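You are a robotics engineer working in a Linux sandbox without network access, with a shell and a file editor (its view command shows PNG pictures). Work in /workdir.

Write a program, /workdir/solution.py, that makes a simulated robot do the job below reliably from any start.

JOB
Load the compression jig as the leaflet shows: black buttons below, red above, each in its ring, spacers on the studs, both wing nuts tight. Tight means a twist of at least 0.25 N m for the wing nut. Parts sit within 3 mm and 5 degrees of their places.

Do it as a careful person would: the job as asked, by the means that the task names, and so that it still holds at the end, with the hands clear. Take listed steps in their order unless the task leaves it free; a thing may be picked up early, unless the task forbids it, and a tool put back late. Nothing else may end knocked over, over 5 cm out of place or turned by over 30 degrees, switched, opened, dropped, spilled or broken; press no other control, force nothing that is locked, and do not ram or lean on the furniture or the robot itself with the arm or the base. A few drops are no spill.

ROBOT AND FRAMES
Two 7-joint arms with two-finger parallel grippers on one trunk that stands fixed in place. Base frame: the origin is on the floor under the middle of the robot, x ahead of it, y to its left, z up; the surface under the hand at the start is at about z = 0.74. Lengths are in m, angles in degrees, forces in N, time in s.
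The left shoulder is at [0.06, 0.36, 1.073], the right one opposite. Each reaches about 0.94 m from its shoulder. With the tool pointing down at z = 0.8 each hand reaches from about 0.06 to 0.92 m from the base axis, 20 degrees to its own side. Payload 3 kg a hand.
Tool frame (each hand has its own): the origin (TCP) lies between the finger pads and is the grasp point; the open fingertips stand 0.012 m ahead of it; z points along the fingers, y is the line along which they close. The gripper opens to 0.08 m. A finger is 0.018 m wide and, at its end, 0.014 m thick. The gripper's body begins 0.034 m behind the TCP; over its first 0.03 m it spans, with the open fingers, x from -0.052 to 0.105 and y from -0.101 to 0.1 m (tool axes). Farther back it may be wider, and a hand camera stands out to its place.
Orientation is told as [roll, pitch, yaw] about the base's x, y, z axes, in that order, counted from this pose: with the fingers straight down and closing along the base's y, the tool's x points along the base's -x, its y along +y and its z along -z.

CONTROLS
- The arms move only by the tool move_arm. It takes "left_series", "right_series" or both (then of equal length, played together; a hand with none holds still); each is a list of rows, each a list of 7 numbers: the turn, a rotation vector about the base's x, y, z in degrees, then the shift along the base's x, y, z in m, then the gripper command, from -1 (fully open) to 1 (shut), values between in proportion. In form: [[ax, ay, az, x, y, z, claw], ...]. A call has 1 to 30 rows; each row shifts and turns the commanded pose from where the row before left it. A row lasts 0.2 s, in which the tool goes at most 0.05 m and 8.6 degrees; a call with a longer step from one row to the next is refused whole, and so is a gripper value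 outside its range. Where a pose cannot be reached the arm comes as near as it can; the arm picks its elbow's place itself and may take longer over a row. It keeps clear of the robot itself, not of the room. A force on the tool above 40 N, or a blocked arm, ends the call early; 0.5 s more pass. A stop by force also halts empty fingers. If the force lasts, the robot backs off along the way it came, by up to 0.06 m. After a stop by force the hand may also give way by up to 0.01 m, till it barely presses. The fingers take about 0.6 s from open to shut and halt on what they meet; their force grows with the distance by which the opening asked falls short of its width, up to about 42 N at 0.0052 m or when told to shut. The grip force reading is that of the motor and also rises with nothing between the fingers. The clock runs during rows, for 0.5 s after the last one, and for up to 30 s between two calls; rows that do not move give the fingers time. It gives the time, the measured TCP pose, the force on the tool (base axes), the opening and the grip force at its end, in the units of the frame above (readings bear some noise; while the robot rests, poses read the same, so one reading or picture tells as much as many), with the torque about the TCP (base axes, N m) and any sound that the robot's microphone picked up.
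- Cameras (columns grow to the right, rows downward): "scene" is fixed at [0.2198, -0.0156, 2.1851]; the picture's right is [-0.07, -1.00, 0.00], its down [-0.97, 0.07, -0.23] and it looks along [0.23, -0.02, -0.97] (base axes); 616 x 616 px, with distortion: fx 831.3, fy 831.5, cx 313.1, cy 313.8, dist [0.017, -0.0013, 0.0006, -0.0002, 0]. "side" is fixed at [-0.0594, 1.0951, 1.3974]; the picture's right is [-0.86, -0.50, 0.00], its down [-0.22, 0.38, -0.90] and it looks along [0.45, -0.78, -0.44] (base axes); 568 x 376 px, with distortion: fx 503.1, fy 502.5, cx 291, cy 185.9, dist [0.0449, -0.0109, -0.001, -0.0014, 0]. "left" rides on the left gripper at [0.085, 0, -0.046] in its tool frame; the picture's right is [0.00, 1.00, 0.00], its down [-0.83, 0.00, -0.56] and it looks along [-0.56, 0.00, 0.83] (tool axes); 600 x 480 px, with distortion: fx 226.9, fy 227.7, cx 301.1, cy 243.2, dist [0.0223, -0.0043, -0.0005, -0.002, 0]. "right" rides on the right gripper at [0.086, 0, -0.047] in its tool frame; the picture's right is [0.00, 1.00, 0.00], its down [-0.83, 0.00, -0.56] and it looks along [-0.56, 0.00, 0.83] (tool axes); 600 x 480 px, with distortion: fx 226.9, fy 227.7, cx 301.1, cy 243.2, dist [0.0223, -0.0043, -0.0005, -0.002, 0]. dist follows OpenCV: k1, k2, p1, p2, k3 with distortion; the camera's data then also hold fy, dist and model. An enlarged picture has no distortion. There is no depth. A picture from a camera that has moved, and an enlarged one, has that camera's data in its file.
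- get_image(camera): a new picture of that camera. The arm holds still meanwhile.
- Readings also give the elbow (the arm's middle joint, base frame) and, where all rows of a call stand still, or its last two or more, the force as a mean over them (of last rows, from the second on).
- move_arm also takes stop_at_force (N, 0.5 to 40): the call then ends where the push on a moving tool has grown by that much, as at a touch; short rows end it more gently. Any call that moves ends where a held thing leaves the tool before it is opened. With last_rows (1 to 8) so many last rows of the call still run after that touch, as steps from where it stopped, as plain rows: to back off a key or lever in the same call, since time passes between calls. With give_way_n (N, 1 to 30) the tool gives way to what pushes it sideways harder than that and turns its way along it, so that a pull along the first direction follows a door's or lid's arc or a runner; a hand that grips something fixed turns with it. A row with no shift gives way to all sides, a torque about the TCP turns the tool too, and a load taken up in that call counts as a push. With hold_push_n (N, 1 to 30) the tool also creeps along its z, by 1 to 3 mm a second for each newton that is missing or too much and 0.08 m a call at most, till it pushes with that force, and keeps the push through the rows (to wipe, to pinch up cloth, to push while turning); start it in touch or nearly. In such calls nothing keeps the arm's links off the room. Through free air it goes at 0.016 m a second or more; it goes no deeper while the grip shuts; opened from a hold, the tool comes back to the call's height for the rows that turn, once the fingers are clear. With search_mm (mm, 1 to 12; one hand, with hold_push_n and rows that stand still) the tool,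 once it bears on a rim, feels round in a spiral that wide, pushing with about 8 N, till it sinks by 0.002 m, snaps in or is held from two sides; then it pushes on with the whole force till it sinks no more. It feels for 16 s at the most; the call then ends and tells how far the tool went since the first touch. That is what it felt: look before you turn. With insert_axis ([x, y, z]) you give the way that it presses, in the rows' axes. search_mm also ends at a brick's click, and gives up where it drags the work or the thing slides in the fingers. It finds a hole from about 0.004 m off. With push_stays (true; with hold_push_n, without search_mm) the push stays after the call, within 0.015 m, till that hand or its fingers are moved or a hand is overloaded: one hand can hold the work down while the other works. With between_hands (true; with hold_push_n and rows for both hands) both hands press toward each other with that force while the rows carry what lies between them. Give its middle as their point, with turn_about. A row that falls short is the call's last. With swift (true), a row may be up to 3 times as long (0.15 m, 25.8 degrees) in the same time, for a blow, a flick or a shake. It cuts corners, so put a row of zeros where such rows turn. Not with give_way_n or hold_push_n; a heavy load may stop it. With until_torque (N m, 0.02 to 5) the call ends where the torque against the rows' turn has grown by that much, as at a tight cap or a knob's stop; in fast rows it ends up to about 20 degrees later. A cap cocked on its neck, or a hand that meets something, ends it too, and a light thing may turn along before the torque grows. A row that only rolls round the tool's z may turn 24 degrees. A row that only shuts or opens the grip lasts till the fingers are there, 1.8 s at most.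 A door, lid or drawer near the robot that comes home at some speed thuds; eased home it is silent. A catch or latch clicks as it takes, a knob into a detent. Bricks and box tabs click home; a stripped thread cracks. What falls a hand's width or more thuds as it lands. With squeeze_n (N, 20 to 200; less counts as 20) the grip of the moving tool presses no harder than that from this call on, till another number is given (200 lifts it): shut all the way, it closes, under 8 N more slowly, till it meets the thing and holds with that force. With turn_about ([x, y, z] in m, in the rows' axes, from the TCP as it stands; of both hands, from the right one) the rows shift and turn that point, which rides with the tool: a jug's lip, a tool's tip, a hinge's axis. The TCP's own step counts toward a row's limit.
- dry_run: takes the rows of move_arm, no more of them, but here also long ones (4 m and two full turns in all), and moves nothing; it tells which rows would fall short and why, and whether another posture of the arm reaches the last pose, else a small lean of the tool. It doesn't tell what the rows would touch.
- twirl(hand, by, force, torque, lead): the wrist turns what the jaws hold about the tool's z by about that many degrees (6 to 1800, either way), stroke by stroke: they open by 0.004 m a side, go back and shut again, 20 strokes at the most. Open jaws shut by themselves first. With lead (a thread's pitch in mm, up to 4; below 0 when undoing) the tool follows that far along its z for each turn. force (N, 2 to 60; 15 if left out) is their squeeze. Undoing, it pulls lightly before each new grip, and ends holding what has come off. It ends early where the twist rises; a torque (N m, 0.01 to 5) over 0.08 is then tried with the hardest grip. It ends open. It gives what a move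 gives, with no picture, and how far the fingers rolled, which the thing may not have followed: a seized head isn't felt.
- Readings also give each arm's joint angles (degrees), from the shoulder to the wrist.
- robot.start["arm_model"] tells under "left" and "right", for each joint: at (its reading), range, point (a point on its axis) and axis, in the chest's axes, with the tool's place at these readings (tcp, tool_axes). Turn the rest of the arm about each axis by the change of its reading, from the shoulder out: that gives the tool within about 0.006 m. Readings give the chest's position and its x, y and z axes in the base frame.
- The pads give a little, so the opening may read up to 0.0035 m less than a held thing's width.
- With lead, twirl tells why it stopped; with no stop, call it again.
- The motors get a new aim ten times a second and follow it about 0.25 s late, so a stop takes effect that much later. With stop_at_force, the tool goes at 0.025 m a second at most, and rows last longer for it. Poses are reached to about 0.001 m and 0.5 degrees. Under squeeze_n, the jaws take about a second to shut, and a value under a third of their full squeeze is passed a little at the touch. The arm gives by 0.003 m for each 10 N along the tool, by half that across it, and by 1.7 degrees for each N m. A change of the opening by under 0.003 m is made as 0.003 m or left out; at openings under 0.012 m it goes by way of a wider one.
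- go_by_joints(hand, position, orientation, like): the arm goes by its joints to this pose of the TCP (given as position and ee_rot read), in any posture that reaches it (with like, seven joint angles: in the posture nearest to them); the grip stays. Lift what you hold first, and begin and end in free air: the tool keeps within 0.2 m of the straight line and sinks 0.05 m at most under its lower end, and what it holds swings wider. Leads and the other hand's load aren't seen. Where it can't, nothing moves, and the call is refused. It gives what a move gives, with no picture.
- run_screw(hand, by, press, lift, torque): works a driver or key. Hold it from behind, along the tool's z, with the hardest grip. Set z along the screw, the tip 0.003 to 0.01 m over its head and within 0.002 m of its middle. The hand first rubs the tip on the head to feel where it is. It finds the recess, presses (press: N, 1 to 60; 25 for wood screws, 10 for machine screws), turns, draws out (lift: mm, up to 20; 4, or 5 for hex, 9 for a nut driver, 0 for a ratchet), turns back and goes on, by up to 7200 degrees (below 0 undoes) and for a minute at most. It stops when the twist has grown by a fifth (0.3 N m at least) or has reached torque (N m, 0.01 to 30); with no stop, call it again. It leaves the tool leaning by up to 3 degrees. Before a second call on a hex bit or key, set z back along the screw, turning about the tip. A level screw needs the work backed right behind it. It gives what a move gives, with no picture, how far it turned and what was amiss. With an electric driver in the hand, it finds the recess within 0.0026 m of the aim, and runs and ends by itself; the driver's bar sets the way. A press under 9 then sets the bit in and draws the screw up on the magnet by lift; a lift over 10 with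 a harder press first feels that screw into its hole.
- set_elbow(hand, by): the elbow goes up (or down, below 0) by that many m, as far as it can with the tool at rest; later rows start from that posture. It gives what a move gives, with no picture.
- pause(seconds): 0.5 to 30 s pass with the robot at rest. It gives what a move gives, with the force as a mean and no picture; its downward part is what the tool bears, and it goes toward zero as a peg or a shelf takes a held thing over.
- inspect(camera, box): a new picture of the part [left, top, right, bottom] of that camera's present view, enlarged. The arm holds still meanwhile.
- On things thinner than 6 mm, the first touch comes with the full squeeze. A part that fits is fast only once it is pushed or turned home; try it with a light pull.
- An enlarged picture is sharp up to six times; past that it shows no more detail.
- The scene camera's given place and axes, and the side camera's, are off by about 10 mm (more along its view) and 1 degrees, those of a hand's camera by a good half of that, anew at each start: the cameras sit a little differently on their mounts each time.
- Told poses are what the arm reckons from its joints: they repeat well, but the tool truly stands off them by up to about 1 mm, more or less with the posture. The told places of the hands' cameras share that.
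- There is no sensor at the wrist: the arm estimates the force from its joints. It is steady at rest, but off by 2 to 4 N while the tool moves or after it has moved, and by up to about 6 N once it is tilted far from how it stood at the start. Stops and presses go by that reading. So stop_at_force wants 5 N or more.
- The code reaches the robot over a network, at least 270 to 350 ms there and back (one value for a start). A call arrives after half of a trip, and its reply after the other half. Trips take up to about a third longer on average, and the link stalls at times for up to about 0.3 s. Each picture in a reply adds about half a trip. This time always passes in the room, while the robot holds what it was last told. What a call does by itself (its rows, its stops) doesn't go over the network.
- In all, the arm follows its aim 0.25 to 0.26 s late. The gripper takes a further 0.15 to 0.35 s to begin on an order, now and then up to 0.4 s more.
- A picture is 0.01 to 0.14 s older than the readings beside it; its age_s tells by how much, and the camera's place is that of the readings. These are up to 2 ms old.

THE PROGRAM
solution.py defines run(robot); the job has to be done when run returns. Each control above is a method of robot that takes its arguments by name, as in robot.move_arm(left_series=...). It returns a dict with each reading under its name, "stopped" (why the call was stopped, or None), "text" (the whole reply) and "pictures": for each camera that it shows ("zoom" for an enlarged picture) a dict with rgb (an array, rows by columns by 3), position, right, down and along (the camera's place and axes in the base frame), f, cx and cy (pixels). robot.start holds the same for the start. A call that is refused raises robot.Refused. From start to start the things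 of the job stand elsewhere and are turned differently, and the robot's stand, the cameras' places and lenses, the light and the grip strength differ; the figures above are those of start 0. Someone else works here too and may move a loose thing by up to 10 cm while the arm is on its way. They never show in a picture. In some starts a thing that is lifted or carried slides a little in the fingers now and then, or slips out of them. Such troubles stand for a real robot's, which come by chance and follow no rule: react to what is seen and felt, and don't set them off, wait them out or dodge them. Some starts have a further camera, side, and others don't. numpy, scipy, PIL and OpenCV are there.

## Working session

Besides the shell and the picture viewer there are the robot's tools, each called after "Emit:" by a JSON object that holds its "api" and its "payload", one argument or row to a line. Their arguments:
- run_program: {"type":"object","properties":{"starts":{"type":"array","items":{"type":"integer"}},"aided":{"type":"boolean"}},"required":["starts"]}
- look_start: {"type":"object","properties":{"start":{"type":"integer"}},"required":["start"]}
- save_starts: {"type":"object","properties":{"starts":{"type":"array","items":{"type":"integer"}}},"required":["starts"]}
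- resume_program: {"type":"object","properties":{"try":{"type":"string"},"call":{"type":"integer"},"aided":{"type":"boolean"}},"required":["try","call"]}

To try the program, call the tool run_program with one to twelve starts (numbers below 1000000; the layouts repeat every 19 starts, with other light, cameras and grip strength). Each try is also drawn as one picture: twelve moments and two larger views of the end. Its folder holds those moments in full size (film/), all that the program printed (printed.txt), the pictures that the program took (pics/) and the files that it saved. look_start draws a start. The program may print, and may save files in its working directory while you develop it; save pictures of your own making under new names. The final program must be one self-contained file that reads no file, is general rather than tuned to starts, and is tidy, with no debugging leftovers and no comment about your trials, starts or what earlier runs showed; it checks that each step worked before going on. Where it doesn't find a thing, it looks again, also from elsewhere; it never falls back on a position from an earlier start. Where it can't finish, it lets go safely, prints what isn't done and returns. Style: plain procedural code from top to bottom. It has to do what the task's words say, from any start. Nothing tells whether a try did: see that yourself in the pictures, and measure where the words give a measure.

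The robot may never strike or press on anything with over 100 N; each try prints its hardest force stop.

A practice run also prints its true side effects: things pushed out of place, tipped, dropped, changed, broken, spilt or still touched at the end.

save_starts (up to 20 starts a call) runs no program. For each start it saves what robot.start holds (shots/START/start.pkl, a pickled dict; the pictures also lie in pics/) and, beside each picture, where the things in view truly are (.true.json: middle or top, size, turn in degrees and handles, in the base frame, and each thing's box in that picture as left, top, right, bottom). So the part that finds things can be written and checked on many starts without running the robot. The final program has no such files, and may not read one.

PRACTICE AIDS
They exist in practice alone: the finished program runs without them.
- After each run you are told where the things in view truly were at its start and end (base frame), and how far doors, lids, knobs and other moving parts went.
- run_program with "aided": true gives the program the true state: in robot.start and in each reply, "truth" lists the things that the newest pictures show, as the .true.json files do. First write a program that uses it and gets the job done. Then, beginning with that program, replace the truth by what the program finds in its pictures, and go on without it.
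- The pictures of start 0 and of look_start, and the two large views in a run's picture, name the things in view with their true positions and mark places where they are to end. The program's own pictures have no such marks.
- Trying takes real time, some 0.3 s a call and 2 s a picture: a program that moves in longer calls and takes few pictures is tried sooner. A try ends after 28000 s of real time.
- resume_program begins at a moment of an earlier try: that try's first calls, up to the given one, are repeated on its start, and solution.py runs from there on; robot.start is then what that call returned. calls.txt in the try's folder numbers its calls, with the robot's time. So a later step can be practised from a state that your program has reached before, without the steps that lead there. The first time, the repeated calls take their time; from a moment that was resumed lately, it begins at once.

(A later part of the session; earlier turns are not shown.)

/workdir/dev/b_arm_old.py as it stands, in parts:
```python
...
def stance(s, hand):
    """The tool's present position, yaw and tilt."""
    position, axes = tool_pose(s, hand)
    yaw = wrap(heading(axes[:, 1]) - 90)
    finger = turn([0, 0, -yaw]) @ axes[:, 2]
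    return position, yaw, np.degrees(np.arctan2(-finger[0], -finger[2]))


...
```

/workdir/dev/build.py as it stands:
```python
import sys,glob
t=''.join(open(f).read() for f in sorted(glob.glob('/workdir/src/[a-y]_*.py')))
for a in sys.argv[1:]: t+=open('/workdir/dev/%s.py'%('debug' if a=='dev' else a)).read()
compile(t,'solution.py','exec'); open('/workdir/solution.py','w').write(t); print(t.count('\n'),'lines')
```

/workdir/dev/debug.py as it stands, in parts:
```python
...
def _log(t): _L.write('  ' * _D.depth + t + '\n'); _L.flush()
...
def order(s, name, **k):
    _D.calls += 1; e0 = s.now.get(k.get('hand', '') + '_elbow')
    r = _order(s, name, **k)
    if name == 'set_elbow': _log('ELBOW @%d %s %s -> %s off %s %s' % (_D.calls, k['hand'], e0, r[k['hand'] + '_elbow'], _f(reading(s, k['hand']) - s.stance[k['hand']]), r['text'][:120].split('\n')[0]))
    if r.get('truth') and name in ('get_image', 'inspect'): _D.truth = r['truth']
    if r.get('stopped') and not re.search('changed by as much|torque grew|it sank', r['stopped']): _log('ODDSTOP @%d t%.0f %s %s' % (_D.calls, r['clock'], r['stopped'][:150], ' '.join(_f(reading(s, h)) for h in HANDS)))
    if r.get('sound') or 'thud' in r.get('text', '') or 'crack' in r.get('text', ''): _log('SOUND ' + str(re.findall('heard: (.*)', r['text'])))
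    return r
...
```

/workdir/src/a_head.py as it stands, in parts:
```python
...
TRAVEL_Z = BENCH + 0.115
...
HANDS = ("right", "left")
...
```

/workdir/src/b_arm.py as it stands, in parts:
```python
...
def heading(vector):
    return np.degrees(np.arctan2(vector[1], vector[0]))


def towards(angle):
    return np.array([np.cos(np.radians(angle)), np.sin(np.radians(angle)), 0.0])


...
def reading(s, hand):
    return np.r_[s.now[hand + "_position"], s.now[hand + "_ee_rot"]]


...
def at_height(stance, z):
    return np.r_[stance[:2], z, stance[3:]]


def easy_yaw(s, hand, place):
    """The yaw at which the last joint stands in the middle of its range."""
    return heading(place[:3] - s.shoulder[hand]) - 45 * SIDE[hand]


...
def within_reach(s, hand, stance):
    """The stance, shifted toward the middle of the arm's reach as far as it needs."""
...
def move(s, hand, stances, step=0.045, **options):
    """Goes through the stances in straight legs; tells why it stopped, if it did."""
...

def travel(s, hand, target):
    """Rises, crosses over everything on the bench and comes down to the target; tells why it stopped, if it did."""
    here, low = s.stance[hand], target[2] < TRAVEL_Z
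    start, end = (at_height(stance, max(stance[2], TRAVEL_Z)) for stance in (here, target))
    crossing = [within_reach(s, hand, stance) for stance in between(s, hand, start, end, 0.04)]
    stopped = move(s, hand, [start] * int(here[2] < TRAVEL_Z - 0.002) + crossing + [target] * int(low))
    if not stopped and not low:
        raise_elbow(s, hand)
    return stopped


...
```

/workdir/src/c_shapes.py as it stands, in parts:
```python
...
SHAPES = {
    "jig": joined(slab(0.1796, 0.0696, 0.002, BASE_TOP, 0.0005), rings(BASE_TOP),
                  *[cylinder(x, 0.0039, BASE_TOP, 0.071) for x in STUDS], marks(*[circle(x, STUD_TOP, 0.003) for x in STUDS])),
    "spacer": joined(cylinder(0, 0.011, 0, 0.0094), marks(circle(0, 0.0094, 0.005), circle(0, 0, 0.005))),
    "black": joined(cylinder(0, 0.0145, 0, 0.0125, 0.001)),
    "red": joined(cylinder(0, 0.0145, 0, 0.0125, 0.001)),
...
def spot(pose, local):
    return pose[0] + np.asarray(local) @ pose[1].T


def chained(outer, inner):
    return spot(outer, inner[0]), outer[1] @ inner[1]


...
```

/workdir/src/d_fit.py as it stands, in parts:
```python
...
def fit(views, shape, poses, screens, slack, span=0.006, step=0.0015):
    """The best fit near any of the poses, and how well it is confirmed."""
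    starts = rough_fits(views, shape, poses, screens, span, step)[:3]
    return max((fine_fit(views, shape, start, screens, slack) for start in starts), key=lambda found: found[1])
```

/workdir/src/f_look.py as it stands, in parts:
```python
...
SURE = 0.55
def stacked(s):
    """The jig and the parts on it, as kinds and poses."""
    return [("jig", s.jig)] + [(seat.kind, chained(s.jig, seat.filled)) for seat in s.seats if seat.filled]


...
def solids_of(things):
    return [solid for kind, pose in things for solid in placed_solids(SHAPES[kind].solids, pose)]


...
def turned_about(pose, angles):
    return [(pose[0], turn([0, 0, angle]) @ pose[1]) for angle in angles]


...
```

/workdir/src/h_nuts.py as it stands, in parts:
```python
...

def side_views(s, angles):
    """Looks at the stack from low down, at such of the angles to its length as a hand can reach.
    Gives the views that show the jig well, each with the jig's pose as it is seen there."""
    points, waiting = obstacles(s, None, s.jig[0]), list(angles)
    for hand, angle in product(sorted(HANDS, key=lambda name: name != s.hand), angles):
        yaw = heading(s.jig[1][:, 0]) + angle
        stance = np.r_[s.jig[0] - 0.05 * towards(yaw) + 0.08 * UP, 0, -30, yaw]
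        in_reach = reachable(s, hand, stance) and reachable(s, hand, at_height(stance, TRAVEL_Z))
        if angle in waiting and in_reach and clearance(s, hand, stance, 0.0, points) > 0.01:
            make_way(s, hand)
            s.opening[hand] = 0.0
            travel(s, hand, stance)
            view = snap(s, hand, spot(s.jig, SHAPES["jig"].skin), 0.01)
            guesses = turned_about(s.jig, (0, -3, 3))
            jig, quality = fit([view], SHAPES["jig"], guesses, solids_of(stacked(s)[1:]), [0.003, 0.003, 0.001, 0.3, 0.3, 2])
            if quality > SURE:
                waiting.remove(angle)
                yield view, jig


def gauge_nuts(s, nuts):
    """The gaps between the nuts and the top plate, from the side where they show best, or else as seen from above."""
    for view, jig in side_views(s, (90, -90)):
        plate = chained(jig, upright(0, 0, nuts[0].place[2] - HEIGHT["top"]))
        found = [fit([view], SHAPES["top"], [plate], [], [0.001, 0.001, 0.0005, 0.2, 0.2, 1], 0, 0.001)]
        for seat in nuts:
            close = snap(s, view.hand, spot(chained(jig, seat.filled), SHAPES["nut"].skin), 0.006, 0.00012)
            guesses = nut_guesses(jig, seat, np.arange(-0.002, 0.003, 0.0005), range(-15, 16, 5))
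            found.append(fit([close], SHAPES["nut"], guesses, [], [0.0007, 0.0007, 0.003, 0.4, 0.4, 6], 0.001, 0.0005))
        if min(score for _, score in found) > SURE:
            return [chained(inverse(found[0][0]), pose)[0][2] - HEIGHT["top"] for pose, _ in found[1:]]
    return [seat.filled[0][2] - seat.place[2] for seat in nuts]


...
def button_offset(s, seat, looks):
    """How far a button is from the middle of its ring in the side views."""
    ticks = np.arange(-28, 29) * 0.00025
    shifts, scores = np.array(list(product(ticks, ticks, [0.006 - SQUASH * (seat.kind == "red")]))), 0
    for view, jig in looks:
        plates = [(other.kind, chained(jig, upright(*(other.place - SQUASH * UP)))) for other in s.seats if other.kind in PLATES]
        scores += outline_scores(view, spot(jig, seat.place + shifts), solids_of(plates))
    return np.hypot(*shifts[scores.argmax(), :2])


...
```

```bash
cd /workdir; python3 - <<'E'
import re
for n in (104,108,111,112,115,103,110):
    L=open(f'/workdir/runs/053_start{n}/log.txt').read().split('\n'); ctx=''; last=None; print('==',n)
    groups=[]
    for i,l in enumerate(L):
        if l and not l.startswith(' ') and not l.startswith('->'): ctx=l.split()[0]
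        m=re.search(r'DRIFT (\S+) (\[.*?\])',l)
        if m:
            if groups and groups[-1][0]==ctx and i-groups[-1][1]<60: groups[-1][1]=i; groups[-1][2].append((int(m[1]),m[2],'short' in l))
            else: groups.append([ctx,i,[(int(m[1]),m[2],'short' in l)]])
    for c,i,g in groups: print(c,i,len(g),max(g,key=lambda x:abs(x[0])),sum(x[2] for x in g))
    print('short',sum('fell short' in l for l in L),'elbow',sum('ELBOW' in l for l in L))
E
grep -B14 -A8 "ODDSTOP @908" runs/053_start104/log.txt | cut -c1-230;  grep -B16 -A6 "ODDSTOP @1140" runs/053_start111/log.txt | cut -c1-230
```

```text
== 104
bring 432 9 (50, '[76.3, 27.6, -46.5, 152.4, 69.3, 21.0, -5.3]', False) 0
bring 551 2 (33, '[8.1, 28.9, 4.3, 137.1, 35.8, 9.1, -83.5]', False) 0
bring 715 1 (30, '[52.1, 21.4, -35.7, 148.0, 41.5, 18.9, 7.7]', False) 0
run_nut_down 1051 7 (39, '[86.7, 34.2, -74.8, 143.7, 55.7, 41.2, 47.9]', False) 0
tighten 1279 12 (-46, '[110.6, -27.1, -107.1, 158.9, -65.8, 28.7, -59.4]', False) 0
crept_buttons 1325 2 (81, '[41.4, 8.0, -39.7, 156.8, 84.1, 32.9, -146.5]', False) 0
unload 1375 1 (-41, '[-87.4, 30.7, 92.8, 161.1, -59.6, 36.4, -139.8]', False) 0
unload 1927 27 (-60, '[-5.1, 20.5, 19.3, 159.5, -78.5, 7.1, -5.2]', False) 0
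bring 2411 2 (38, '[86.1, 32.8, -75.1, 144.6, 54.5, 40.0, 44.0]', False) 0
run_nut_down 2543 10 (40, '[87.9, 35.5, -76.6, 144.8, 57.4, 41.9, 49.2]', False) 0
bring 2626 6 (-115, '[52.2, 25.7, -7.4, 145.1, -103.8, 46.1, -10.7]', False) 0
tighten 2875 3 (43, '[105.1, 22.9, -72.1, 160.3, 61.6, 24.9, -44.4]', False) 0
crept_buttons 2892 1 (84, '[59.9, 9.5, -58.1, 158.4, 88.3, 34.5, -146.6]', False) 0
short 1 elbow 8
== 108
run_nut_down 1043 5 (-36, '[-36.1, 35.6, 67.3, 135.6, -53.0, 42.3, -144.3]', False) 0
tighten 1285 5 (95, '[69.3, 22.8, -13.1, 132.6, 105.1, 15.0, -121.1]', False) 0
crept_buttons 1346 4 (124, '[53.5, 24.0, 5.3, 127.3, 130.0, 1.8, -136.6]', False) 0
unload 1839 38 (-39, '[-7.2, 49.6, 69.0, 123.5, -61.2, 54.3, -145.8]', False) 0
bring 2345 6 (41, '[-115.4, -30.9, 147.4, 142.5, 56.8, 19.2, -94.7]', False) 0
bring 2517 7 (50, '[-119.3, -23.0, 157.3, 154.7, 66.5, 9.5, -101.5]', False) 0
run_nut_down 2633 16 (38, '[-82.9, -36.2, 123.1, 134.4, 54.8, 37.5, -41.8]', False) 0
run_nut_down 2782 3 (33, '[121.0, 38.0, -60.6, 126.3, 49.5, 44.7, 55.4]', False) 0
tighten 2874 7 (94, '[77.5, 23.2, -21.8, 133.9, 105.9, 18.2, -120.3]', False) 0
crept_buttons 2946 2 (120, '[60.1, 23.1, -1.2, 129.4, 127.3, 4.1, -132.3]', False) 0
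short 0 elbow 13
== 111
bring 230 1 (-31, '[6.5, 26.1, 19.1, 145.6, -41.5, 12.7, -85.7]', False) 0
bring 388 2 (40, '[8.7, 42.4, 2.7, 109.6, 42.7, 19.8, -88.9]', False) 0
run_nut_down 969 4 (32, '[74.8, 48.8, -57.9, 108.8, 52.1, 53.9, 57.1]', False) 0
tighten 1090 6 (33, '[64.5, 47.8, -59.0, 112.1, 53.1, 52.6, 45.6]', False) 0
crept_buttons 1148 2 (115, '[22.1, 28.7, 1.6, 120.7, 122.4, -1.4, -121.5]', False) 0
unload 1165 1 (-37, '[49.2, -50.3, -69.3, 133.7, -47.8, 75.6, -8.3]', False) 0
unload 1595 23 (-34, '[-46.0, 48.8, 61.1, 112.2, -54.7, 54.2, -140.1]', False) 0
bring 2645 3 (53, '[-0.4, 43.5, -14.1, 109.0, 56.5, 74.7, 22.1]', False) 0
crept_buttons 3135 2 (119, '[46.8, 34.9, -18.3, 115.1, 133.5, -9.4, -99.9]', False) 0
short 0 elbow 7
== 112
bring 983 3 (35, '[21.3, 59.3, -26.8, 87.9, 55.1, 24.2, -39.9]', False) 0
run_nut_down 1135 5 (32, '[86.7, 44.9, -57.8, 114.3, 50.7, 50.8, 30.0]', False) 0
tighten 1162 2 (72, '[49.1, 31.5, -25.2, 121.7, 85.9, 29.8, -113.4]', False) 0
crept_buttons 1317 4 (78, '[14.0, 29.6, 16.9, 123.5, 80.4, 4.2, -105.1]', False) 0
unload 1778 17 (-35, '[-26.3, 50.1, 63.6, 113.8, -56.6, 55.2, -127.8]', False) 0
run_nut_down 2665 6 (32, '[86.8, 44.4, -57.8, 114.8, 50.5, 50.4, 55.8]', False) 0
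tighten 2731 4 (73, '[44.7, 30.2, -20.4, 122.2, 84.7, 27.5, -113.4]', False) 0
crept_buttons 2837 4 (57, '[-8.0, 34.2, 38.0, 129.1, 51.0, -5.8, -84.4]', False) 0
short 0 elbow 4
== 115
tighten 1084 1 (39, '[12.5, 39.6, 17.5, 106.8, 37.9, 25.3, -95.2]', False) 0
crept_buttons 1258 4 (55, '[27.8, 33.8, -4.3, 112.8, 61.9, 31.0, -110.6]', False) 0
tighten 2646 1 (45, '[19.0, 37.9, 10.9, 107.8, 46.8, 25.7, -98.9]', False) 0
crept_buttons 2817 4 (59, '[34.6, 35.8, -2.7, 110.8, 65.8, 22.0, -98.9]', False) 0
short 0 elbow 2
== 103
run_nut_down 2550 2 (-30, '[-27.3, 49.6, 56.1, 105.3, -50.9, 54.4, -154.8]', False) 0
tighten 2577 1 (-30, '[-27.6, 50.2, 56.4, 105.0, -51.5, 54.9, -154.7]', False) 0
short 1 elbow 3
== 110
unload 1216 1 (-32, '[45.3, -43.0, -68.0, 134.3, -41.9, 70.9, -12.6]', False) 0
short 0 elbow 3
        fit (v177) middle -> (<444.1 -289.7 770.7|0.0 0.0 148.9> 0.887) vs truth [0.1 0.3 0.7] tilt 0 yaw 149.0
        colour_agrees v177 middle -> True
      -> examine True
      best_grip  middle<444.1 -289.7 770.7|0.0 0.0 148.9> seat(middle 0 None) (right left) -> grip(right [444.1 -289.7 779.7|-0.0 0.0 -31.1] hold <-0.0 -0.0 9.0|180.0 0.0 180.0>)
    -> approach grip(right [444.1 -289.7 779.7|-0.0 0.0 -31.1] hold <-0.0 -0.0 9.0|180.0 0.0 180.0>)
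    pick_up  middle<444.1 -289.7 770.7|0.0 0.0 148.9> grip(right [444.1 -289.7 779.7|-0.0 0.0 -31.1] hold <-0.0 -0.0 9.0|180.0 0.0 180.0>)  @902
      move r [444.1 -289.7 804.7|-0.0 0.0 -31.1] -> None off -0.5 0.5 0.2|0.2
      move r [444.1 -289.7 779.7|-0.0 0.0 -31.1] stop_at_force=10-> None off 0.0 0.2 0.2|0.2 at [444.1 -289.9 779.5|0.2 0.1 -31.3] w60.0 F[0.5, -0.4, 0.3] M0.03
      set_jaws  right 0 -> 0.0479 at [444.1 -289.7 779.6|0.2 0.1 -31.3] w47.9 F[0.4, -0.4, 0.4] M0.03
    -> pick_up True
    put_down  middle<444.1 -289.7 770.7|0.0 0.0 148.9> seat(middle 0 None) grip(right [444.1 -289.7 779.7|-0.0 0.0 -31.1] hold <-0.0 -0.0 9.0|180.0 0.0 180.0>)  @905
      stance_at_bare_place  grip(right [444.1 -289.7 779.7|-0.0 0.0 -31.1] hold <-0.0 -0.0 9.0|180.0 0.0 180.0>) middle<444.1 -289.7 770.7|0.0 0.0 148.9> seat(middle 0 None) -> [400.0 -480.0 754.5|0.0 0.0 -14.4]
      move r [400.0 -480.0 766.5|0.0 0.0 -14.4] -> None off 0.3 -0.3 -0.3|0.2
      move r [400.0 -480.0 754.5|0.0 0.0 -14.4] stop_at_force=8-> None off 0.6 -0.2 0.3|0.2 at [399.4 -479.8 754.2|0.0 -0.2 -14.5] w47.9 F[-0.7, -1.5, -3.8] M0.07
      ODDSTOP @908 t1994 stopped in row 1 (right hand): the force on the tool passed its limit at 40 N (the readings are from after the stop); the commanded pose is now the me [399.4 -479.6 753.2|0.0 -0.3 -14.5] [450.2 600.7 1050.
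      set_jaws  right 0.068 -> 0.0616 at [399.4 -479.6 753.2|0.0 -0.3 -14.5] w61.6 F[0.3, -2.8, -0.4] M0.09
      move r [399.8 -479.9 793.2|-0.0 -0.1 -14.5] step=0.03-> None off 1.0 -0.6 1.0|0.2
    -> put_down True
  -> bring None
-> unload None
check_stack   @909
  move r [443.2 -289.8 880.0|0.0 0.0 58.9] -> None off 0.4 -0.4 -0.7|0.3
  fit (v178) jig -> (<443.3 -289.7 740.1|-0.0 -0.0 148.7> 0.779) vs truth [ 0.3 -0.7  0.6] tilt 0 yaw -31.0
-> check_stack None
bring  nut<558.0 -306.0 740.0|0.0 0.0 0.0> seat(nut -66 None)  @1133
  approach  nut<558.0 -306.0 740.0|0.0 0.0 0.0> seat(nut -66 None)  @1133
    best_grip  nut<558.0 -306.0 740.0|0.0 0.0 0.0> seat(nut -66 None) (right left) -> grip(right [558.0 -306.0 754.0|0.0 0.0 0.0] hold <0.0 0.0 14.0|180.0 0.0 180.0>)
    move r [558.0 -306.0 855.0|0.0 0.0 0.0] -> None off 0.2 -0.1 0.0|0.2
    examine  right nut<558.0 -306.0 740.0|0.0 0.0 0.0>  @1134
      fit (v259) nut -> (<559.1 -311.8 740.0|0.0 -0.0 156.4> 0.361) vs truth [ 4.1 -4.8  1.5] tilt 90 yaw 32.0
      move r [558.0 -306.0 855.0|0.0 0.0 100.0] -> None off -0.3 0.1 0.1|0.2
      fit (v259 v260) nut -> (<560.6 -316.3 748.5|90.4 19.6 -148.4> 0.854) vs truth [ 0.1 -0.4 -0.6] tilt 90 yaw 32.0
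      colour_agrees v259 nut -> True
    -> examine True
    best_grip  nut<560.6 -316.3 748.5|90.4 19.6 -148.4> seat(nut -66 None) (right left) -> None
    drag_free  nut<560.6 -316.3 748.5|90.4 19.6 -148.4>  @1137
      way_out  nut<560.6 -316.3 748.5|90.4 19.6 -148.4> -> [0.0104, -0.0386, 0.0]
      move r [555.3 -307.7 789.4|0.0 0.0 40.0] -> None off -0.1 0.4 0.2|0.2
      move r [555.3 -307.7 761.4|0.0 0.0 40.0] step=0.001 stop_at_force=6-> STOP24 the force on the tool changed by as much as w off -0.4 -0.3 -7.9|0.2 at [555.7 -307.4 769.3|-0.1 0.2 39.9] w0.0 F[-0.6, -0.7, 2.0] M0.1
      ODDSTOP @1140 t2487 stopped in row 4 (right hand): the force on the tool passed its limit at 40 N (the readings are from after the stop); the commanded pose is now the me [556.6 -311.3 769.3|0.0 0.2 39.9] [449.7 600.3 1050.4
      move r [565.7 -346.3 768.0|0.0 0.0 40.0] step=0.004 stop_at_force=20-> STOP4 the force on the tool passed its limit at 40  off 9.1 -35.0 -1.3|0.2 at [556.6 -311.3 769.3|0.0 0.2 39.9] w2.7 F[-1.4, 0.1, 0.7] M0.01
      set_jaws  right 0 -> 0 at [556.5 -311.2 769.2|0.0 0.2 39.9] w0.0 F[-0.8, 0.1, -0.3] M0.01
      move r [556.6 -311.3 809.3|0.0 0.1 40.0] step=0.03-> None off -0.3 -0.6 0.3|0.1
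      survey   @1142
        move r [436.4 -257.4 1080.0|-0.0 14.0 -0.0] -> None off -0.2 -0.2 -0.3|0.2
        move r [646.4 -337.4 1080.0|0.0 14.0 0.0] -> None off -0.0 -0.2 0.3|0.2
```

```bash
cd /workdir; cat > /tmp/e3.py <<'E'
import sys; sys.path.insert(0,'/workdir/dev'); from ed import sub
sub('h_nuts','''            travel(s, hand, stance)
            view = snap(s, hand, spot(s.jig, SHAPES["jig"].skin), 0.01)
            guesses = turned_about(s.jig, (0, -3, 3))
            jig, quality = fit([view], SHAPES["jig"], guesses, solids_of(stacked(s)[1:]), [0.003, 0.003, 0.001, 0.3, 0.3, 2])
            if quality > SURE:
                waiting.remove(angle)
                yield view, jig
''','''            above = within_reach(s, hand, np.r_[stance[:2], TRAVEL_Z + 0.04, 0, 0, yaw])
            travel(s, hand, above)
            move(s, hand, [at_height(stance, TRAVEL_Z), stance])
            view = snap(s, hand, spot(s.jig, SHAPES["jig"].skin), 0.01)
            nuts = [snap(s, hand, spot(chained(s.jig, seat.filled), SHAPES["nut"].skin), 0.008, 0.00012) for seat in close_ups]
            move(s, hand, [at_height(stance, TRAVEL_Z), above])
            unwind_wrist(s, hand)
            guesses = turned_about(s.jig, (0, -3, 3))
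            jig, quality = fit([view], SHAPES["jig"], guesses, solids_of(stacked(s)[1:]), [0.003, 0.003, 0.001, 0.3, 0.3, 2])
            if quality > SURE:
                waiting.remove(angle)
                yield jig, view, *nuts
''')
sub('h_nuts','''def side_views(s, angles):
    """Looks at the stack from low down, at such of the angles to its length as a hand can reach.
    Gives the views that show the jig well, each with the jig's pose as it is seen there."""''','''def side_views(s, angles, close_ups=()):
    """Looks at the stack from low down, at such of the angles to its length as a hand can reach. The hand tilts only on the
    spot, since turning it tilted may flip the wrist. Gives the jig's pose as seen there, the view and close-ups of some nuts."""''')
sub('h_nuts','''    for view, jig in side_views(s, (90, -90)):''','''    for jig, view, *close_ups in side_views(s, (90, -90), nuts):''')
sub('h_nuts','''        for seat in nuts:
            close = snap(s, view.hand, spot(chained(jig, seat.filled), SHAPES["nut"].skin), 0.006, 0.00012)
''','''        for seat, close in zip(nuts, close_ups):
''')
sub('h_nuts','''    for view, jig in looks:''','''    for jig, view in looks:''')
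sub('b_arm','''def travel(s, hand, target):''','''def unwind_wrist(s, hand):
    """Turns the wrist back where it has flipped over, which would leave it against its stops."""
    if abs(s.now[hand + "_joint angles"][4]) > 100:
        place = np.r_[s.shoulder[hand][:2], 1.0] + 0.5 * towards(heading(s.stance[hand][:3] - s.shoulder[hand]))
        order(s, "go_by_joints", hand=hand, position=place.tolist(), orientation=[0, 0, float(easy_yaw(s, hand, place))],
              like=[float(angle) for angle in s.robot.start[hand + "_joint angles"]])
        s.stance[hand] = reading(s, hand)


def travel(s, hand, target):''')
sub('b_arm','''    here, low = s.stance[hand], target[2] < TRAVEL_Z
''','''    here, low = s.stance[hand], target[2] < TRAVEL_Z
''')
E
python3 /tmp/e3.py; cat > dev/exp13.py <<'E'

# ======== dev experiment: side stances on the empty jig (bounded)
_snap0 = snap; _unw0 = unwind_wrist
def snap(s, hand, *a):
    if s.stance[hand][4] < -20: _log('JOINTS %s yaw %.0f %s' % (hand, s.stance[hand][5], s.now[hand + '_joint angles']))
    return _snap0(s, hand, *a)
def unwind_wrist(s, hand):
    j = s.now[hand + '_joint angles']; _unw0(s, hand)
    _log('BACK %s%s' % (j, '' if j == s.now[hand + '_joint angles'] else ' UNWOUND %s %s' % (s.now[hand + '_joint angles'], _f(s.stance[hand]))))
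def load_jig(s):
    s.loose = []
    for hand in HANDS:
        s.hand = hand
        _log('N %d' % len(list(side_views(s, (90, -90, 78, 102, -78, -102) if hand == 'right' else (78, 102, -78, -102)))))
    raise RuntimeError('end')
E
python3 dev/build.py dev exp13
```

```text
1789 lines
```

Emit:
{"api": "run_program", "payload": {
  "starts": [101,118,108,111,112,104,100,114,102,113]
}}

```text
start 101: the program ran to its end; ended at 171 s after 77 calls; force stops 0; side effects: none; picture: runs/054_start101/film.png
truly, at the start (base frame, m): compression jig middle [0.547, -0.058, 0.776], turned -77.0 degrees; spacer ring middle [0.726, 0.055, 0.745], turned 59.0 degrees; spacer ring middle [0.464, 0.053, 0.745], turned -180.0 degrees; rubber button middle [0.633, -0.167, 0.746], turned 6.0 degrees; rubber button middle [0.624, -0.355, 0.746], turned -89.0 degrees; rubber button middle [0.354, -0.198, 0.746], turned -15.0 degrees; middle plate middle [0.552, 0.173, 0.758], turned -91.0 degrees; spacer ring middle [0.434, 0.261, 0.745], turned 40.0 degrees; spacer ring middle [0.759, 0.216, 0.745], turned 26.0 degrees; rubber button middle [0.444, -0.352, 0.746], turned -73.0 degrees; rubber button middle [0.481, -0.262, 0.746], turned -82.0 degrees; rubber button middle [0.577, -0.392, 0.746], turned 180.0 degrees; top plate middle [0.632, 0.172, 0.758], turned -91.0 degrees; wing nut middle [0.57, -0.331, 0.75], turned -137.0 degrees; wing nut middle [0.582, -0.249, 0.75], turned 91.0 degrees; plate rest middle [0.592, 0.172, 0.747], turned -91.0 degrees
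truly, at the end (base frame, m): compression jig middle [0.547, -0.058, 0.776], turned -77.0 degrees; spacer ring middle [0.726, 0.055, 0.745], turned 59.0 degrees; spacer ring middle [0.464, 0.053, 0.745], turned -180.0 degrees; rubber button middle [0.633, -0.167, 0.746], turned 6.0 degrees; rubber button middle [0.624, -0.355, 0.746], turned -89.0 degrees; rubber button middle [0.354, -0.198, 0.746], turned -15.0 degrees; middle plate middle [0.552, 0.173, 0.758], turned -91.0 degrees; spacer ring middle [0.434, 0.261, 0.745], turned 40.0 degrees; spacer ring middle [0.759, 0.216, 0.745], turned 26.0 degrees; rubber button middle [0.444, -0.352, 0.746], turned -73.0 degrees; rubber button middle [0.481, -0.262, 0.746], turned -82.0 degrees; rubber button middle [0.577, -0.392, 0.746], turned 180.0 degrees; top plate middle [0.632, 0.172, 0.758], turned -91.0 degrees; wing nut middle [0.57, -0.331, 0.75], turned -137.0 degrees; wing nut middle [0.582, -0.249, 0.75], turned 91.0 degrees
Not done: end. Parts not in place: spacer, spacer, black, black, black, middle, spacer, spacer, red, red, red, top, nut, nut. The wing nuts are not tight.

start 118: the program ran to its end; ended at 180 s after 77 calls; force stops 0; side effects: none; picture: runs/054_start118/film.png
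truly, at the start (base frame, m): compression jig middle [0.518, 0.0, 0.776], turned -90.0 degrees; spacer ring middle [0.603, 0.417, 0.745], turned -44.0 degrees; spacer ring middle [0.65, 0.332, 0.745], turned 156.0 degrees; rubber button middle [0.587, -0.215, 0.746], turned -1.0 degrees; rubber button middle [0.397, -0.364, 0.746], turned -14.0 degrees; rubber button middle [0.658, 0.011, 0.746], turned -37.0 degrees; middle plate middle [0.466, 0.279, 0.758], turned -114.0 degrees; spacer ring middle [0.653, 0.404, 0.745], turned -12.0 degrees; spacer ring middle [0.411, 0.027, 0.745], turned 107.0 degrees; rubber button middle [0.45, -0.104, 0.746], turned -104.0 degrees; rubber button middle [0.584, -0.378, 0.746], turned -173.0 degrees; rubber button middle [0.404, -0.299, 0.746], turned 51.0 degrees; top plate middle [0.539, 0.247, 0.758], turned -114.0 degrees; wing nut middle [0.628, -0.271, 0.75], turned -62.0 degrees; wing nut middle [0.385, -0.048, 0.75], turned 88.0 degrees; plate rest middle [0.502, 0.263, 0.747], turned -114.0 degrees
truly, at the end (base frame, m): compression jig middle [0.518, 0.0, 0.776], turned -90.0 degrees; spacer ring middle [0.603, 0.417, 0.745], turned -44.0 degrees; spacer ring middle [0.65, 0.332, 0.745], turned 156.0 degrees; rubber button middle [0.587, -0.215, 0.746], turned -1.0 degrees; rubber button middle [0.397, -0.364, 0.746], turned -14.0 degrees; rubber button middle [0.658, 0.011, 0.746], turned -37.0 degrees; middle plate middle [0.466, 0.279, 0.758], turned -114.0 degrees; spacer ring middle [0.653, 0.404, 0.745], turned -12.0 degrees; spacer ring middle [0.411, 0.027, 0.745], turned 107.0 degrees; rubber button middle [0.45, -0.104, 0.746], turned -104.0 degrees; rubber button middle [0.584, -0.378, 0.746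], turned -173.0 degrees; rubber button middle [0.404, -0.299, 0.746], turned 51.0 degrees; top plate middle [0.539, 0.247, 0.758], turned -114.0 degrees; wing nut middle [0.628, -0.271, 0.75], turned -62.0 degrees; wing nut middle [0.385, -0.048, 0.75], turned 88.0 degrees
Not done: end. Parts not in place: spacer, spacer, black, black, black, middle, spacer, spacer, red, red, red, top, nut, nut. The wing nuts are not tight.

start 108: the program ran to its end; ended at 162 s after 78 calls; force stops 0; side effects: none; picture: runs/054_start108/film.png
truly, at the start (base frame, m): compression jig middle [0.4, 0.094, 0.776], turned 165.0 degrees; spacer ring middle [0.656, 0.435, 0.745], turned 42.0 degrees; spacer ring middle [0.44, 0.182, 0.745], turned -19.0 degrees; rubber button middle [0.302, -0.221, 0.746], turned -36.0 degrees; rubber button middle [0.588, 0.112, 0.746], turned 150.0 degrees; rubber button middle [0.559, -0.02, 0.746], turned 119.0 degrees; middle plate middle [0.565, 0.242, 0.758], turned -71.0 degrees; spacer ring middle [0.413, 0.284, 0.745], turned 48.0 degrees; spacer ring middle [0.483, 0.475, 0.745], turned -142.0 degrees; rubber button middle [0.542, 0.046, 0.746], turned -26.0 degrees; rubber button middle [0.479, -0.078, 0.746], turned 54.0 degrees; rubber button middle [0.526, -0.165, 0.746], turned -171.0 degrees; top plate middle [0.641, 0.267, 0.758], turned -71.0 degrees; wing nut middle [0.534, -0.253, 0.75], turned 175.0 degrees; wing nut middle [0.656, 0.036, 0.75], turned 157.0 degrees; plate rest middle [0.603, 0.255, 0.747], turned -71.0 degrees
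truly, at the end (base frame, m): compression jig middle [0.4, 0.094, 0.776], turned 165.0 degrees; spacer ring middle [0.656, 0.435, 0.745], turned 42.0 degrees; spacer ring middle [0.44, 0.182, 0.745], turned -19.0 degrees; rubber button middle [0.302, -0.221, 0.746], turned -36.0 degrees; rubber button middle [0.588, 0.112, 0.746], turned 150.0 degrees; rubber button middle [0.559, -0.02, 0.746], turned 119.0 degrees; middle plate middle [0.565, 0.242, 0.758], turned -71.0 degrees; spacer ring middle [0.413, 0.284, 0.745], turned 48.0 degrees; spacer ring middle [0.483, 0.475, 0.745], turned -142.0 degrees; rubber button middle [0.542, 0.046, 0.746], turned -26.0 degrees; rubber button middle [0.479, -0.078, 0.746], turned 54.0 degrees; rubber button middle [0.526, -0.165, 0.746], turned -171.0 degrees; top plate middle [0.641, 0.267, 0.758], turned -71.0 degrees; wing nut middle [0.534, -0.253, 0.75], turned 175.0 degrees; wing nut middle [0.656, 0.036, 0.75], turned 157.0 degrees
Not done: end. Parts not in place: spacer, spacer, black, black, black, middle, spacer, spacer, red, red, red, top, nut, nut. The wing nuts are not tight.

start 111: the program ran to its end; ended at 161 s after 69 calls; force stops 0; side effects: none; picture: runs/054_start111/film.png
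truly, at the start (base frame, m): compression jig middle [0.639, -0.189, 0.776], turned -79.0 degrees; spacer ring middle [0.719, -0.029, 0.745], turned 14.0 degrees; spacer ring middle [0.553, 0.28, 0.745], turned -175.0 degrees; rubber button middle [0.683, -0.4, 0.746], turned 140.0 degrees; rubber button middle [0.414, -0.123, 0.746], turned 34.0 degrees; rubber button middle [0.705, -0.514, 0.746], turned -114.0 degrees; middle plate middle [0.583, 0.096, 0.758], turned -96.0 degrees; spacer ring middle [0.69, 0.239, 0.745], turned 120.0 degrees; spacer ring middle [0.501, 0.097, 0.745], turned 162.0 degrees; rubber button middle [0.739, -0.26, 0.746], turned -54.0 degrees; rubber button middle [0.537, -0.368, 0.746], turned 99.0 degrees; rubber button middle [0.468, -0.139, 0.746], turned -175.0 degrees; top plate middle [0.663, 0.088, 0.758], turned -96.0 degrees; wing nut middle [0.502, -0.453, 0.75], turned -109.0 degrees; wing nut middle [0.66, -0.335, 0.75], turned -14.0 degrees; plate rest middle [0.623, 0.092, 0.747], turned -96.0 degrees
truly, at the end (base frame, m): compression jig middle [0.639, -0.189, 0.776], turned -79.0 degrees; spacer ring middle [0.719, -0.029, 0.745], turned 14.0 degrees; spacer ring middle [0.553, 0.28, 0.745], turned -175.0 degrees; rubber button middle [0.683, -0.4, 0.746], turned 140.0 degrees; rubber button middle [0.414, -0.123, 0.746], turned 34.0 degrees; rubber button middle [0.705, -0.514, 0.746], turned -114.0 degrees; middle plate middle [0.583, 0.096, 0.758], turned -96.0 degrees; spacer ring middle [0.69, 0.239, 0.745], turned 120.0 degrees; spacer ring middle [0.501, 0.097, 0.745], turned 162.0 degrees; rubber button middle [0.739, -0.26, 0.746], turned -54.0 degrees; rubber button middle [0.537, -0.368, 0.746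], turned 99.0 degrees; rubber button middle [0.468, -0.139, 0.746], turned -175.0 degrees; top plate middle [0.663, 0.088, 0.758], turned -96.0 degrees; wing nut middle [0.502, -0.453, 0.75], turned -109.0 degrees; wing nut middle [0.66, -0.335, 0.75], turned -14.0 degrees
Not done: end. Parts not in place: spacer, spacer, black, black, black, middle, spacer, spacer, red, red, red, top, nut, nut. The wing nuts are not tight.

start 112: the program ran to its end; ended at 168 s after 78 calls; force stops 0; side effects: none; picture: runs/054_start112/film.png
truly, at the start (base frame, m): compression jig middle [0.622, -0.069, 0.776], turned -23.0 degrees; spacer ring middle [0.806, -0.038, 0.745], turned 169.0 degrees; spacer ring middle [0.549, 0.354, 0.745], turned -82.0 degrees; rubber button middle [0.607, -0.459, 0.746], turned -78.0 degrees; rubber button middle [0.877, -0.059, 0.746], turned 168.0 degrees; rubber button middle [0.713, -0.254, 0.746], turned 113.0 degrees; middle plate middle [0.706, 0.17, 0.758], turned -80.0 degrees; spacer ring middle [0.88, 0.093, 0.745], turned 164.0 degrees; spacer ring middle [0.567, 0.103, 0.745], turned 99.0 degrees; rubber button middle [0.807, -0.304, 0.746], turned 48.0 degrees; rubber button middle [0.772, -0.09, 0.746], turned 162.0 degrees; rubber button middle [0.791, -0.204, 0.746], turned 126.0 degrees; top plate middle [0.785, 0.184, 0.758], turned -80.0 degrees; wing nut middle [0.644, -0.281, 0.75], turned -59.0 degrees; wing nut middle [0.886, -0.258, 0.75], turned 96.0 degrees; plate rest middle [0.746, 0.177, 0.747], turned -80.0 degrees
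truly, at the end (base frame, m): compression jig middle [0.622, -0.069, 0.776], turned -23.0 degrees; spacer ring middle [0.806, -0.038, 0.745], turned 169.0 degrees; spacer ring middle [0.549, 0.354, 0.745], turned -82.0 degrees; rubber button middle [0.607, -0.459, 0.746], turned -78.0 degrees; rubber button middle [0.877, -0.059, 0.746], turned 168.0 degrees; rubber button middle [0.713, -0.254, 0.746], turned 113.0 degrees; middle plate middle [0.706, 0.17, 0.758], turned -80.0 degrees; spacer ring middle [0.88, 0.093, 0.745], turned 164.0 degrees; spacer ring middle [0.567, 0.103, 0.745], turned 99.0 degrees; rubber button middle [0.807, -0.304, 0.746], turned 48.0 degrees; rubber button middle [0.772, -0.09, 0.746], turned 162.0 degrees; rubber button middle [0.791, -0.204, 0.746], turned 126.0 degrees; top plate middle [0.785, 0.184, 0.758], turned -80.0 degrees; wing nut middle [0.644, -0.281, 0.75], turned -59.0 degrees; wing nut middle [0.886, -0.258, 0.75], turned 96.0 degrees
Not done: end. Parts not in place: spacer, spacer, black, black, black, middle, spacer, spacer, red, red, red, top, nut, nut. The wing nuts are not tight.

start 104: the program ran to its end; ended at 137 s after 65 calls; force stops 0; side effects: none; picture: runs/054_start104/film.png
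truly, at the start (base frame, m): compression jig middle [0.448, -0.281, 0.776], turned -29.0 degrees; spacer ring middle [0.373, -0.064, 0.745], turned 110.0 degrees; spacer ring middle [0.626, 0.36, 0.745], turned -21.0 degrees; rubber button middle [0.664, -0.239, 0.746], turned -9.0 degrees; rubber button middle [0.592, -0.226, 0.746], turned -33.0 degrees; rubber button middle [0.611, -0.332, 0.746], turned 154.0 degrees; middle plate middle [0.529, 0.157, 0.758], turned -97.0 degrees; spacer ring middle [0.453, 0.28, 0.745], turned 43.0 degrees; spacer ring middle [0.548, 0.279, 0.745], turned -100.0 degrees; rubber button middle [0.699, 0.185, 0.746], turned 166.0 degrees; rubber button middle [0.518, -0.06, 0.746], turned 7.0 degrees; rubber button middle [0.677, -0.4, 0.746], turned 38.0 degrees; top plate middle [0.608, 0.147, 0.758], turned -97.0 degrees; wing nut middle [0.508, -0.454, 0.75], turned 169.0 degrees; wing nut middle [0.599, -0.166, 0.75], turned -22.0 degrees; plate rest middle [0.569, 0.152, 0.747], turned -97.0 degrees
truly, at the end (base frame, m): compression jig middle [0.448, -0.281, 0.776], turned -29.0 degrees; spacer ring middle [0.373, -0.064, 0.745], turned 110.0 degrees; spacer ring middle [0.626, 0.36, 0.745], turned -21.0 degrees; rubber button middle [0.664, -0.239, 0.746], turned -9.0 degrees; rubber button middle [0.592, -0.226, 0.746], turned -33.0 degrees; rubber button middle [0.611, -0.332, 0.746], turned 154.0 degrees; middle plate middle [0.529, 0.157, 0.758], turned -97.0 degrees; spacer ring middle [0.453, 0.28, 0.745], turned 43.0 degrees; spacer ring middle [0.548, 0.279, 0.745], turned -100.0 degrees; rubber button middle [0.699, 0.185, 0.746], turned 166.0 degrees; rubber button middle [0.518, -0.06, 0.746], turned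 7.0 degrees; rubber button middle [0.677, -0.4, 0.746], turned 38.0 degrees; top plate middle [0.608, 0.147, 0.758], turned -97.0 degrees; wing nut middle [0.508, -0.454, 0.75], turned 169.0 degrees; wing nut middle [0.599, -0.166, 0.75], turned -22.0 degrees
Not done: end. Parts not in place: spacer, spacer, black, black, black, middle, spacer, spacer, red, red, red, top, nut, nut. The wing nuts are not tight.

start 100: the program ran to its end; ended at 178 s after 77 calls; force stops 0; side effects: none; picture: runs/054_start100/film.png
truly, at the start (base frame, m): compression jig middle [0.567, 0.012, 0.776], turned -85.0 degrees; spacer ring middle [0.573, 0.381, 0.745], turned 123.0 degrees; spacer ring middle [0.658, 0.051, 0.745], turned 43.0 degrees; rubber button middle [0.675, -0.018, 0.746], turned 15.0 degrees; rubber button middle [0.72, -0.267, 0.746], turned -166.0 degrees; rubber button middle [0.681, -0.143, 0.746], turned -29.0 degrees; middle plate middle [0.708, 0.231, 0.758], turned -105.0 degrees; spacer ring middle [0.787, 0.346, 0.745], turned -51.0 degrees; spacer ring middle [0.58, 0.331, 0.745], turned -43.0 degrees; rubber button middle [0.731, 0.014, 0.746], turned -114.0 degrees; rubber button middle [0.738, -0.199, 0.746], turned -104.0 degrees; rubber button middle [0.659, -0.228, 0.746], turned -133.0 degrees; top plate middle [0.786, 0.211, 0.758], turned -105.0 degrees; wing nut middle [0.848, -0.131, 0.75], turned -153.0 degrees; wing nut middle [0.477, -0.161, 0.75], turned 51.0 degrees; plate rest middle [0.747, 0.221, 0.747], turned -105.0 degrees
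truly, at the end (base frame, m): compression jig middle [0.567, 0.012, 0.776], turned -85.0 degrees; spacer ring middle [0.573, 0.381, 0.745], turned 123.0 degrees; spacer ring middle [0.658, 0.051, 0.745], turned 43.0 degrees; rubber button middle [0.675, -0.018, 0.746], turned 15.0 degrees; rubber button middle [0.72, -0.267, 0.746], turned -166.0 degrees; rubber button middle [0.681, -0.143, 0.746], turned -29.0 degrees; middle plate middle [0.708, 0.231, 0.758], turned -105.0 degrees; spacer ring middle [0.787, 0.346, 0.745], turned -51.0 degrees; spacer ring middle [0.58, 0.331, 0.745], turned -43.0 degrees; rubber button middle [0.731, 0.014, 0.746], turned -114.0 degrees; rubber button middle [0.738, -0.199, 0.746], turned -104.0 degrees; rubber button middle [0.659, -0.228, 0.746], turned -133.0 degrees; top plate middle [0.786, 0.211, 0.758], turned -105.0 degrees; wing nut middle [0.848, -0.131, 0.75], turned -153.0 degrees; wing nut middle [0.477, -0.161, 0.75], turned 51.0 degrees
Not done: end. Parts not in place: spacer, spacer, black, black, black, middle, spacer, spacer, red, red, red, top, nut, nut. The wing nuts are not tight.

start 114: the program ran to its end; ended at 178 s after 77 calls; force stops 0; side effects: none; picture: runs/054_start114/film.png
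truly, at the start (base frame, m): compression jig middle [0.568, 0.0, 0.776], turned -90.0 degrees; spacer ring middle [0.652, 0.491, 0.745], turned -90.0 degrees; spacer ring middle [0.471, 0.454, 0.745], turned 112.0 degrees; rubber button middle [0.476, -0.139, 0.746], turned 69.0 degrees; rubber button middle [0.443, 0.036, 0.746], turned 162.0 degrees; rubber button middle [0.564, -0.408, 0.746], turned -111.0 degrees; middle plate middle [0.554, 0.252, 0.758], turned -108.0 degrees; spacer ring middle [0.436, 0.317, 0.745], turned -177.0 degrees; spacer ring middle [0.698, 0.102, 0.745], turned -150.0 degrees; rubber button middle [0.705, 0.053, 0.746], turned 174.0 degrees; rubber button middle [0.624, -0.404, 0.746], turned 157.0 degrees; rubber button middle [0.653, -0.019, 0.746], turned 79.0 degrees; top plate middle [0.63, 0.228, 0.758], turned -108.0 degrees; wing nut middle [0.481, -0.204, 0.75], turned -50.0 degrees; wing nut middle [0.655, -0.102, 0.75], turned 50.0 degrees; plate rest middle [0.592, 0.24, 0.747], turned -108.0 degrees
truly, at the end (base frame, m): compression jig middle [0.568, 0.0, 0.776], turned -90.0 degrees; spacer ring middle [0.652, 0.491, 0.745], turned -90.0 degrees; spacer ring middle [0.471, 0.454, 0.745], turned 112.0 degrees; rubber button middle [0.476, -0.139, 0.746], turned 69.0 degrees; rubber button middle [0.443, 0.036, 0.746], turned 162.0 degrees; rubber button middle [0.564, -0.408, 0.746], turned -111.0 degrees; middle plate middle [0.554, 0.252, 0.758], turned -108.0 degrees; spacer ring middle [0.436, 0.317, 0.745], turned -177.0 degrees; spacer ring middle [0.698, 0.102, 0.745], turned -150.0 degrees; rubber button middle [0.705, 0.053, 0.746], turned 174.0 degrees; rubber button middle [0.624, -0.404, 0.746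], turned 157.0 degrees; rubber button middle [0.653, -0.019, 0.746], turned 79.0 degrees; top plate middle [0.63, 0.228, 0.758], turned -108.0 degrees; wing nut middle [0.481, -0.204, 0.75], turned -50.0 degrees; wing nut middle [0.655, -0.102, 0.75], turned 50.0 degrees
Not done: end. Parts not in place: spacer, spacer, black, black, black, middle, spacer, spacer, red, red, red, top, nut, nut. The wing nuts are not tight.

start 102: the program ran to its end; ended at 175 s after 78 calls; force stops 0; side effects: none; picture: runs/054_start102/film.png
truly, at the start (base frame, m): compression jig middle [0.659, -0.129, 0.776], turned -136.0 degrees; spacer ring middle [0.865, 0.04, 0.745], turned -63.0 degrees; spacer ring middle [0.685, 0.0, 0.745], turned 37.0 degrees; rubber button middle [0.494, -0.446, 0.746], turned 87.0 degrees; rubber button middle [0.756, -0.293, 0.746], turned -157.0 degrees; rubber button middle [0.711, -0.361, 0.746], turned -137.0 degrees; middle plate middle [0.715, 0.128, 0.758], turned -89.0 degrees; spacer ring middle [0.623, 0.057, 0.745], turned 165.0 degrees; spacer ring middle [0.649, 0.138, 0.745], turned -94.0 degrees; rubber button middle [0.845, -0.224, 0.746], turned 76.0 degrees; rubber button middle [0.737, 0.004, 0.746], turned -110.0 degrees; rubber button middle [0.798, -0.024, 0.746], turned 156.0 degrees; top plate middle [0.795, 0.129, 0.758], turned -89.0 degrees; wing nut middle [0.529, -0.261, 0.75], turned 95.0 degrees; wing nut middle [0.701, -0.487, 0.75], turned 38.0 degrees; plate rest middle [0.755, 0.129, 0.747], turned -89.0 degrees
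truly, at the end (base frame, m): compression jig middle [0.659, -0.129, 0.776], turned -136.0 degrees; spacer ring middle [0.865, 0.04, 0.745], turned -63.0 degrees; spacer ring middle [0.685, 0.0, 0.745], turned 37.0 degrees; rubber button middle [0.494, -0.446, 0.746], turned 87.0 degrees; rubber button middle [0.756, -0.293, 0.746], turned -157.0 degrees; rubber button middle [0.711, -0.361, 0.746], turned -137.0 degrees; middle plate middle [0.715, 0.128, 0.758], turned -89.0 degrees; spacer ring middle [0.623, 0.057, 0.745], turned 165.0 degrees; spacer ring middle [0.649, 0.138, 0.745], turned -94.0 degrees; rubber button middle [0.845, -0.224, 0.746], turned 76.0 degrees; rubber button middle [0.737, 0.004, 0.746], turned -110.0 degrees; rubber button middle [0.798, -0.024, 0.746], turned 156.0 degrees; top plate middle [0.795, 0.129, 0.758], turned -89.0 degrees; wing nut middle [0.529, -0.261, 0.75], turned 95.0 degrees; wing nut middle [0.701, -0.487, 0.75], turned 38.0 degrees
Not done: end. Parts not in place: spacer, spacer, black, black, black, middle, spacer, spacer, red, red, red, top, nut, nut. The wing nuts are not tight.

start 113: the program ran to its end; ended at 166 s after 78 calls; force stops 0; side effects: none; picture: runs/054_start113/film.png
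truly, at the start (base frame, m): compression jig middle [0.552, 0.004, 0.776], turned -14.0 degrees; spacer ring middle [0.388, 0.19, 0.745], turned 163.0 degrees; spacer ring middle [0.6, 0.413, 0.745], turned 5.0 degrees; rubber button middle [0.697, -0.294, 0.746], turned 180.0 degrees; rubber button middle [0.767, -0.246, 0.746], turned 149.0 degrees; rubber button middle [0.593, 0.152, 0.746], turned 180.0 degrees; middle plate middle [0.552, 0.278, 0.758], turned -89.0 degrees; spacer ring middle [0.539, 0.164, 0.745], turned -115.0 degrees; spacer ring middle [0.645, 0.098, 0.745], turned -11.0 degrees; rubber button middle [0.595, 0.106, 0.746], turned -4.0 degrees; rubber button middle [0.387, 0.057, 0.746], turned 26.0 degrees; rubber button middle [0.566, -0.122, 0.746], turned 136.0 degrees; top plate middle [0.632, 0.279, 0.758], turned -89.0 degrees; wing nut middle [0.634, -0.107, 0.75], turned -90.0 degrees; wing nut middle [0.394, -0.245, 0.75], turned -165.0 degrees; plate rest middle [0.592, 0.278, 0.747], turned -89.0 degrees
truly, at the end (base frame, m): compression jig middle [0.552, 0.004, 0.776], turned -14.0 degrees; spacer ring middle [0.388, 0.19, 0.745], turned 163.0 degrees; spacer ring middle [0.6, 0.413, 0.745], turned 5.0 degrees; rubber button middle [0.697, -0.294, 0.746], turned 180.0 degrees; rubber button middle [0.767, -0.246, 0.746], turned 149.0 degrees; rubber button middle [0.593, 0.152, 0.746], turned 180.0 degrees; middle plate middle [0.552, 0.278, 0.758], turned -89.0 degrees; spacer ring middle [0.539, 0.164, 0.745], turned -115.0 degrees; spacer ring middle [0.645, 0.098, 0.745], turned -11.0 degrees; rubber button middle [0.595, 0.106, 0.746], turned -4.0 degrees; rubber button middle [0.387, 0.057, 0.746], turned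 26.0 degrees; rubber button middle [0.566, -0.122, 0.746], turned 136.0 degrees; top plate middle [0.632, 0.279, 0.758], turned -89.0 degrees; wing nut middle [0.634, -0.107, 0.75], turned -90.0 degrees; wing nut middle [0.394, -0.245, 0.75], turned -165.0 degrees
Not done: end. Parts not in place: spacer, spacer, black, black, black, middle, spacer, spacer, red, red, red, top, nut, nut. The wing nuts are not tight.
```

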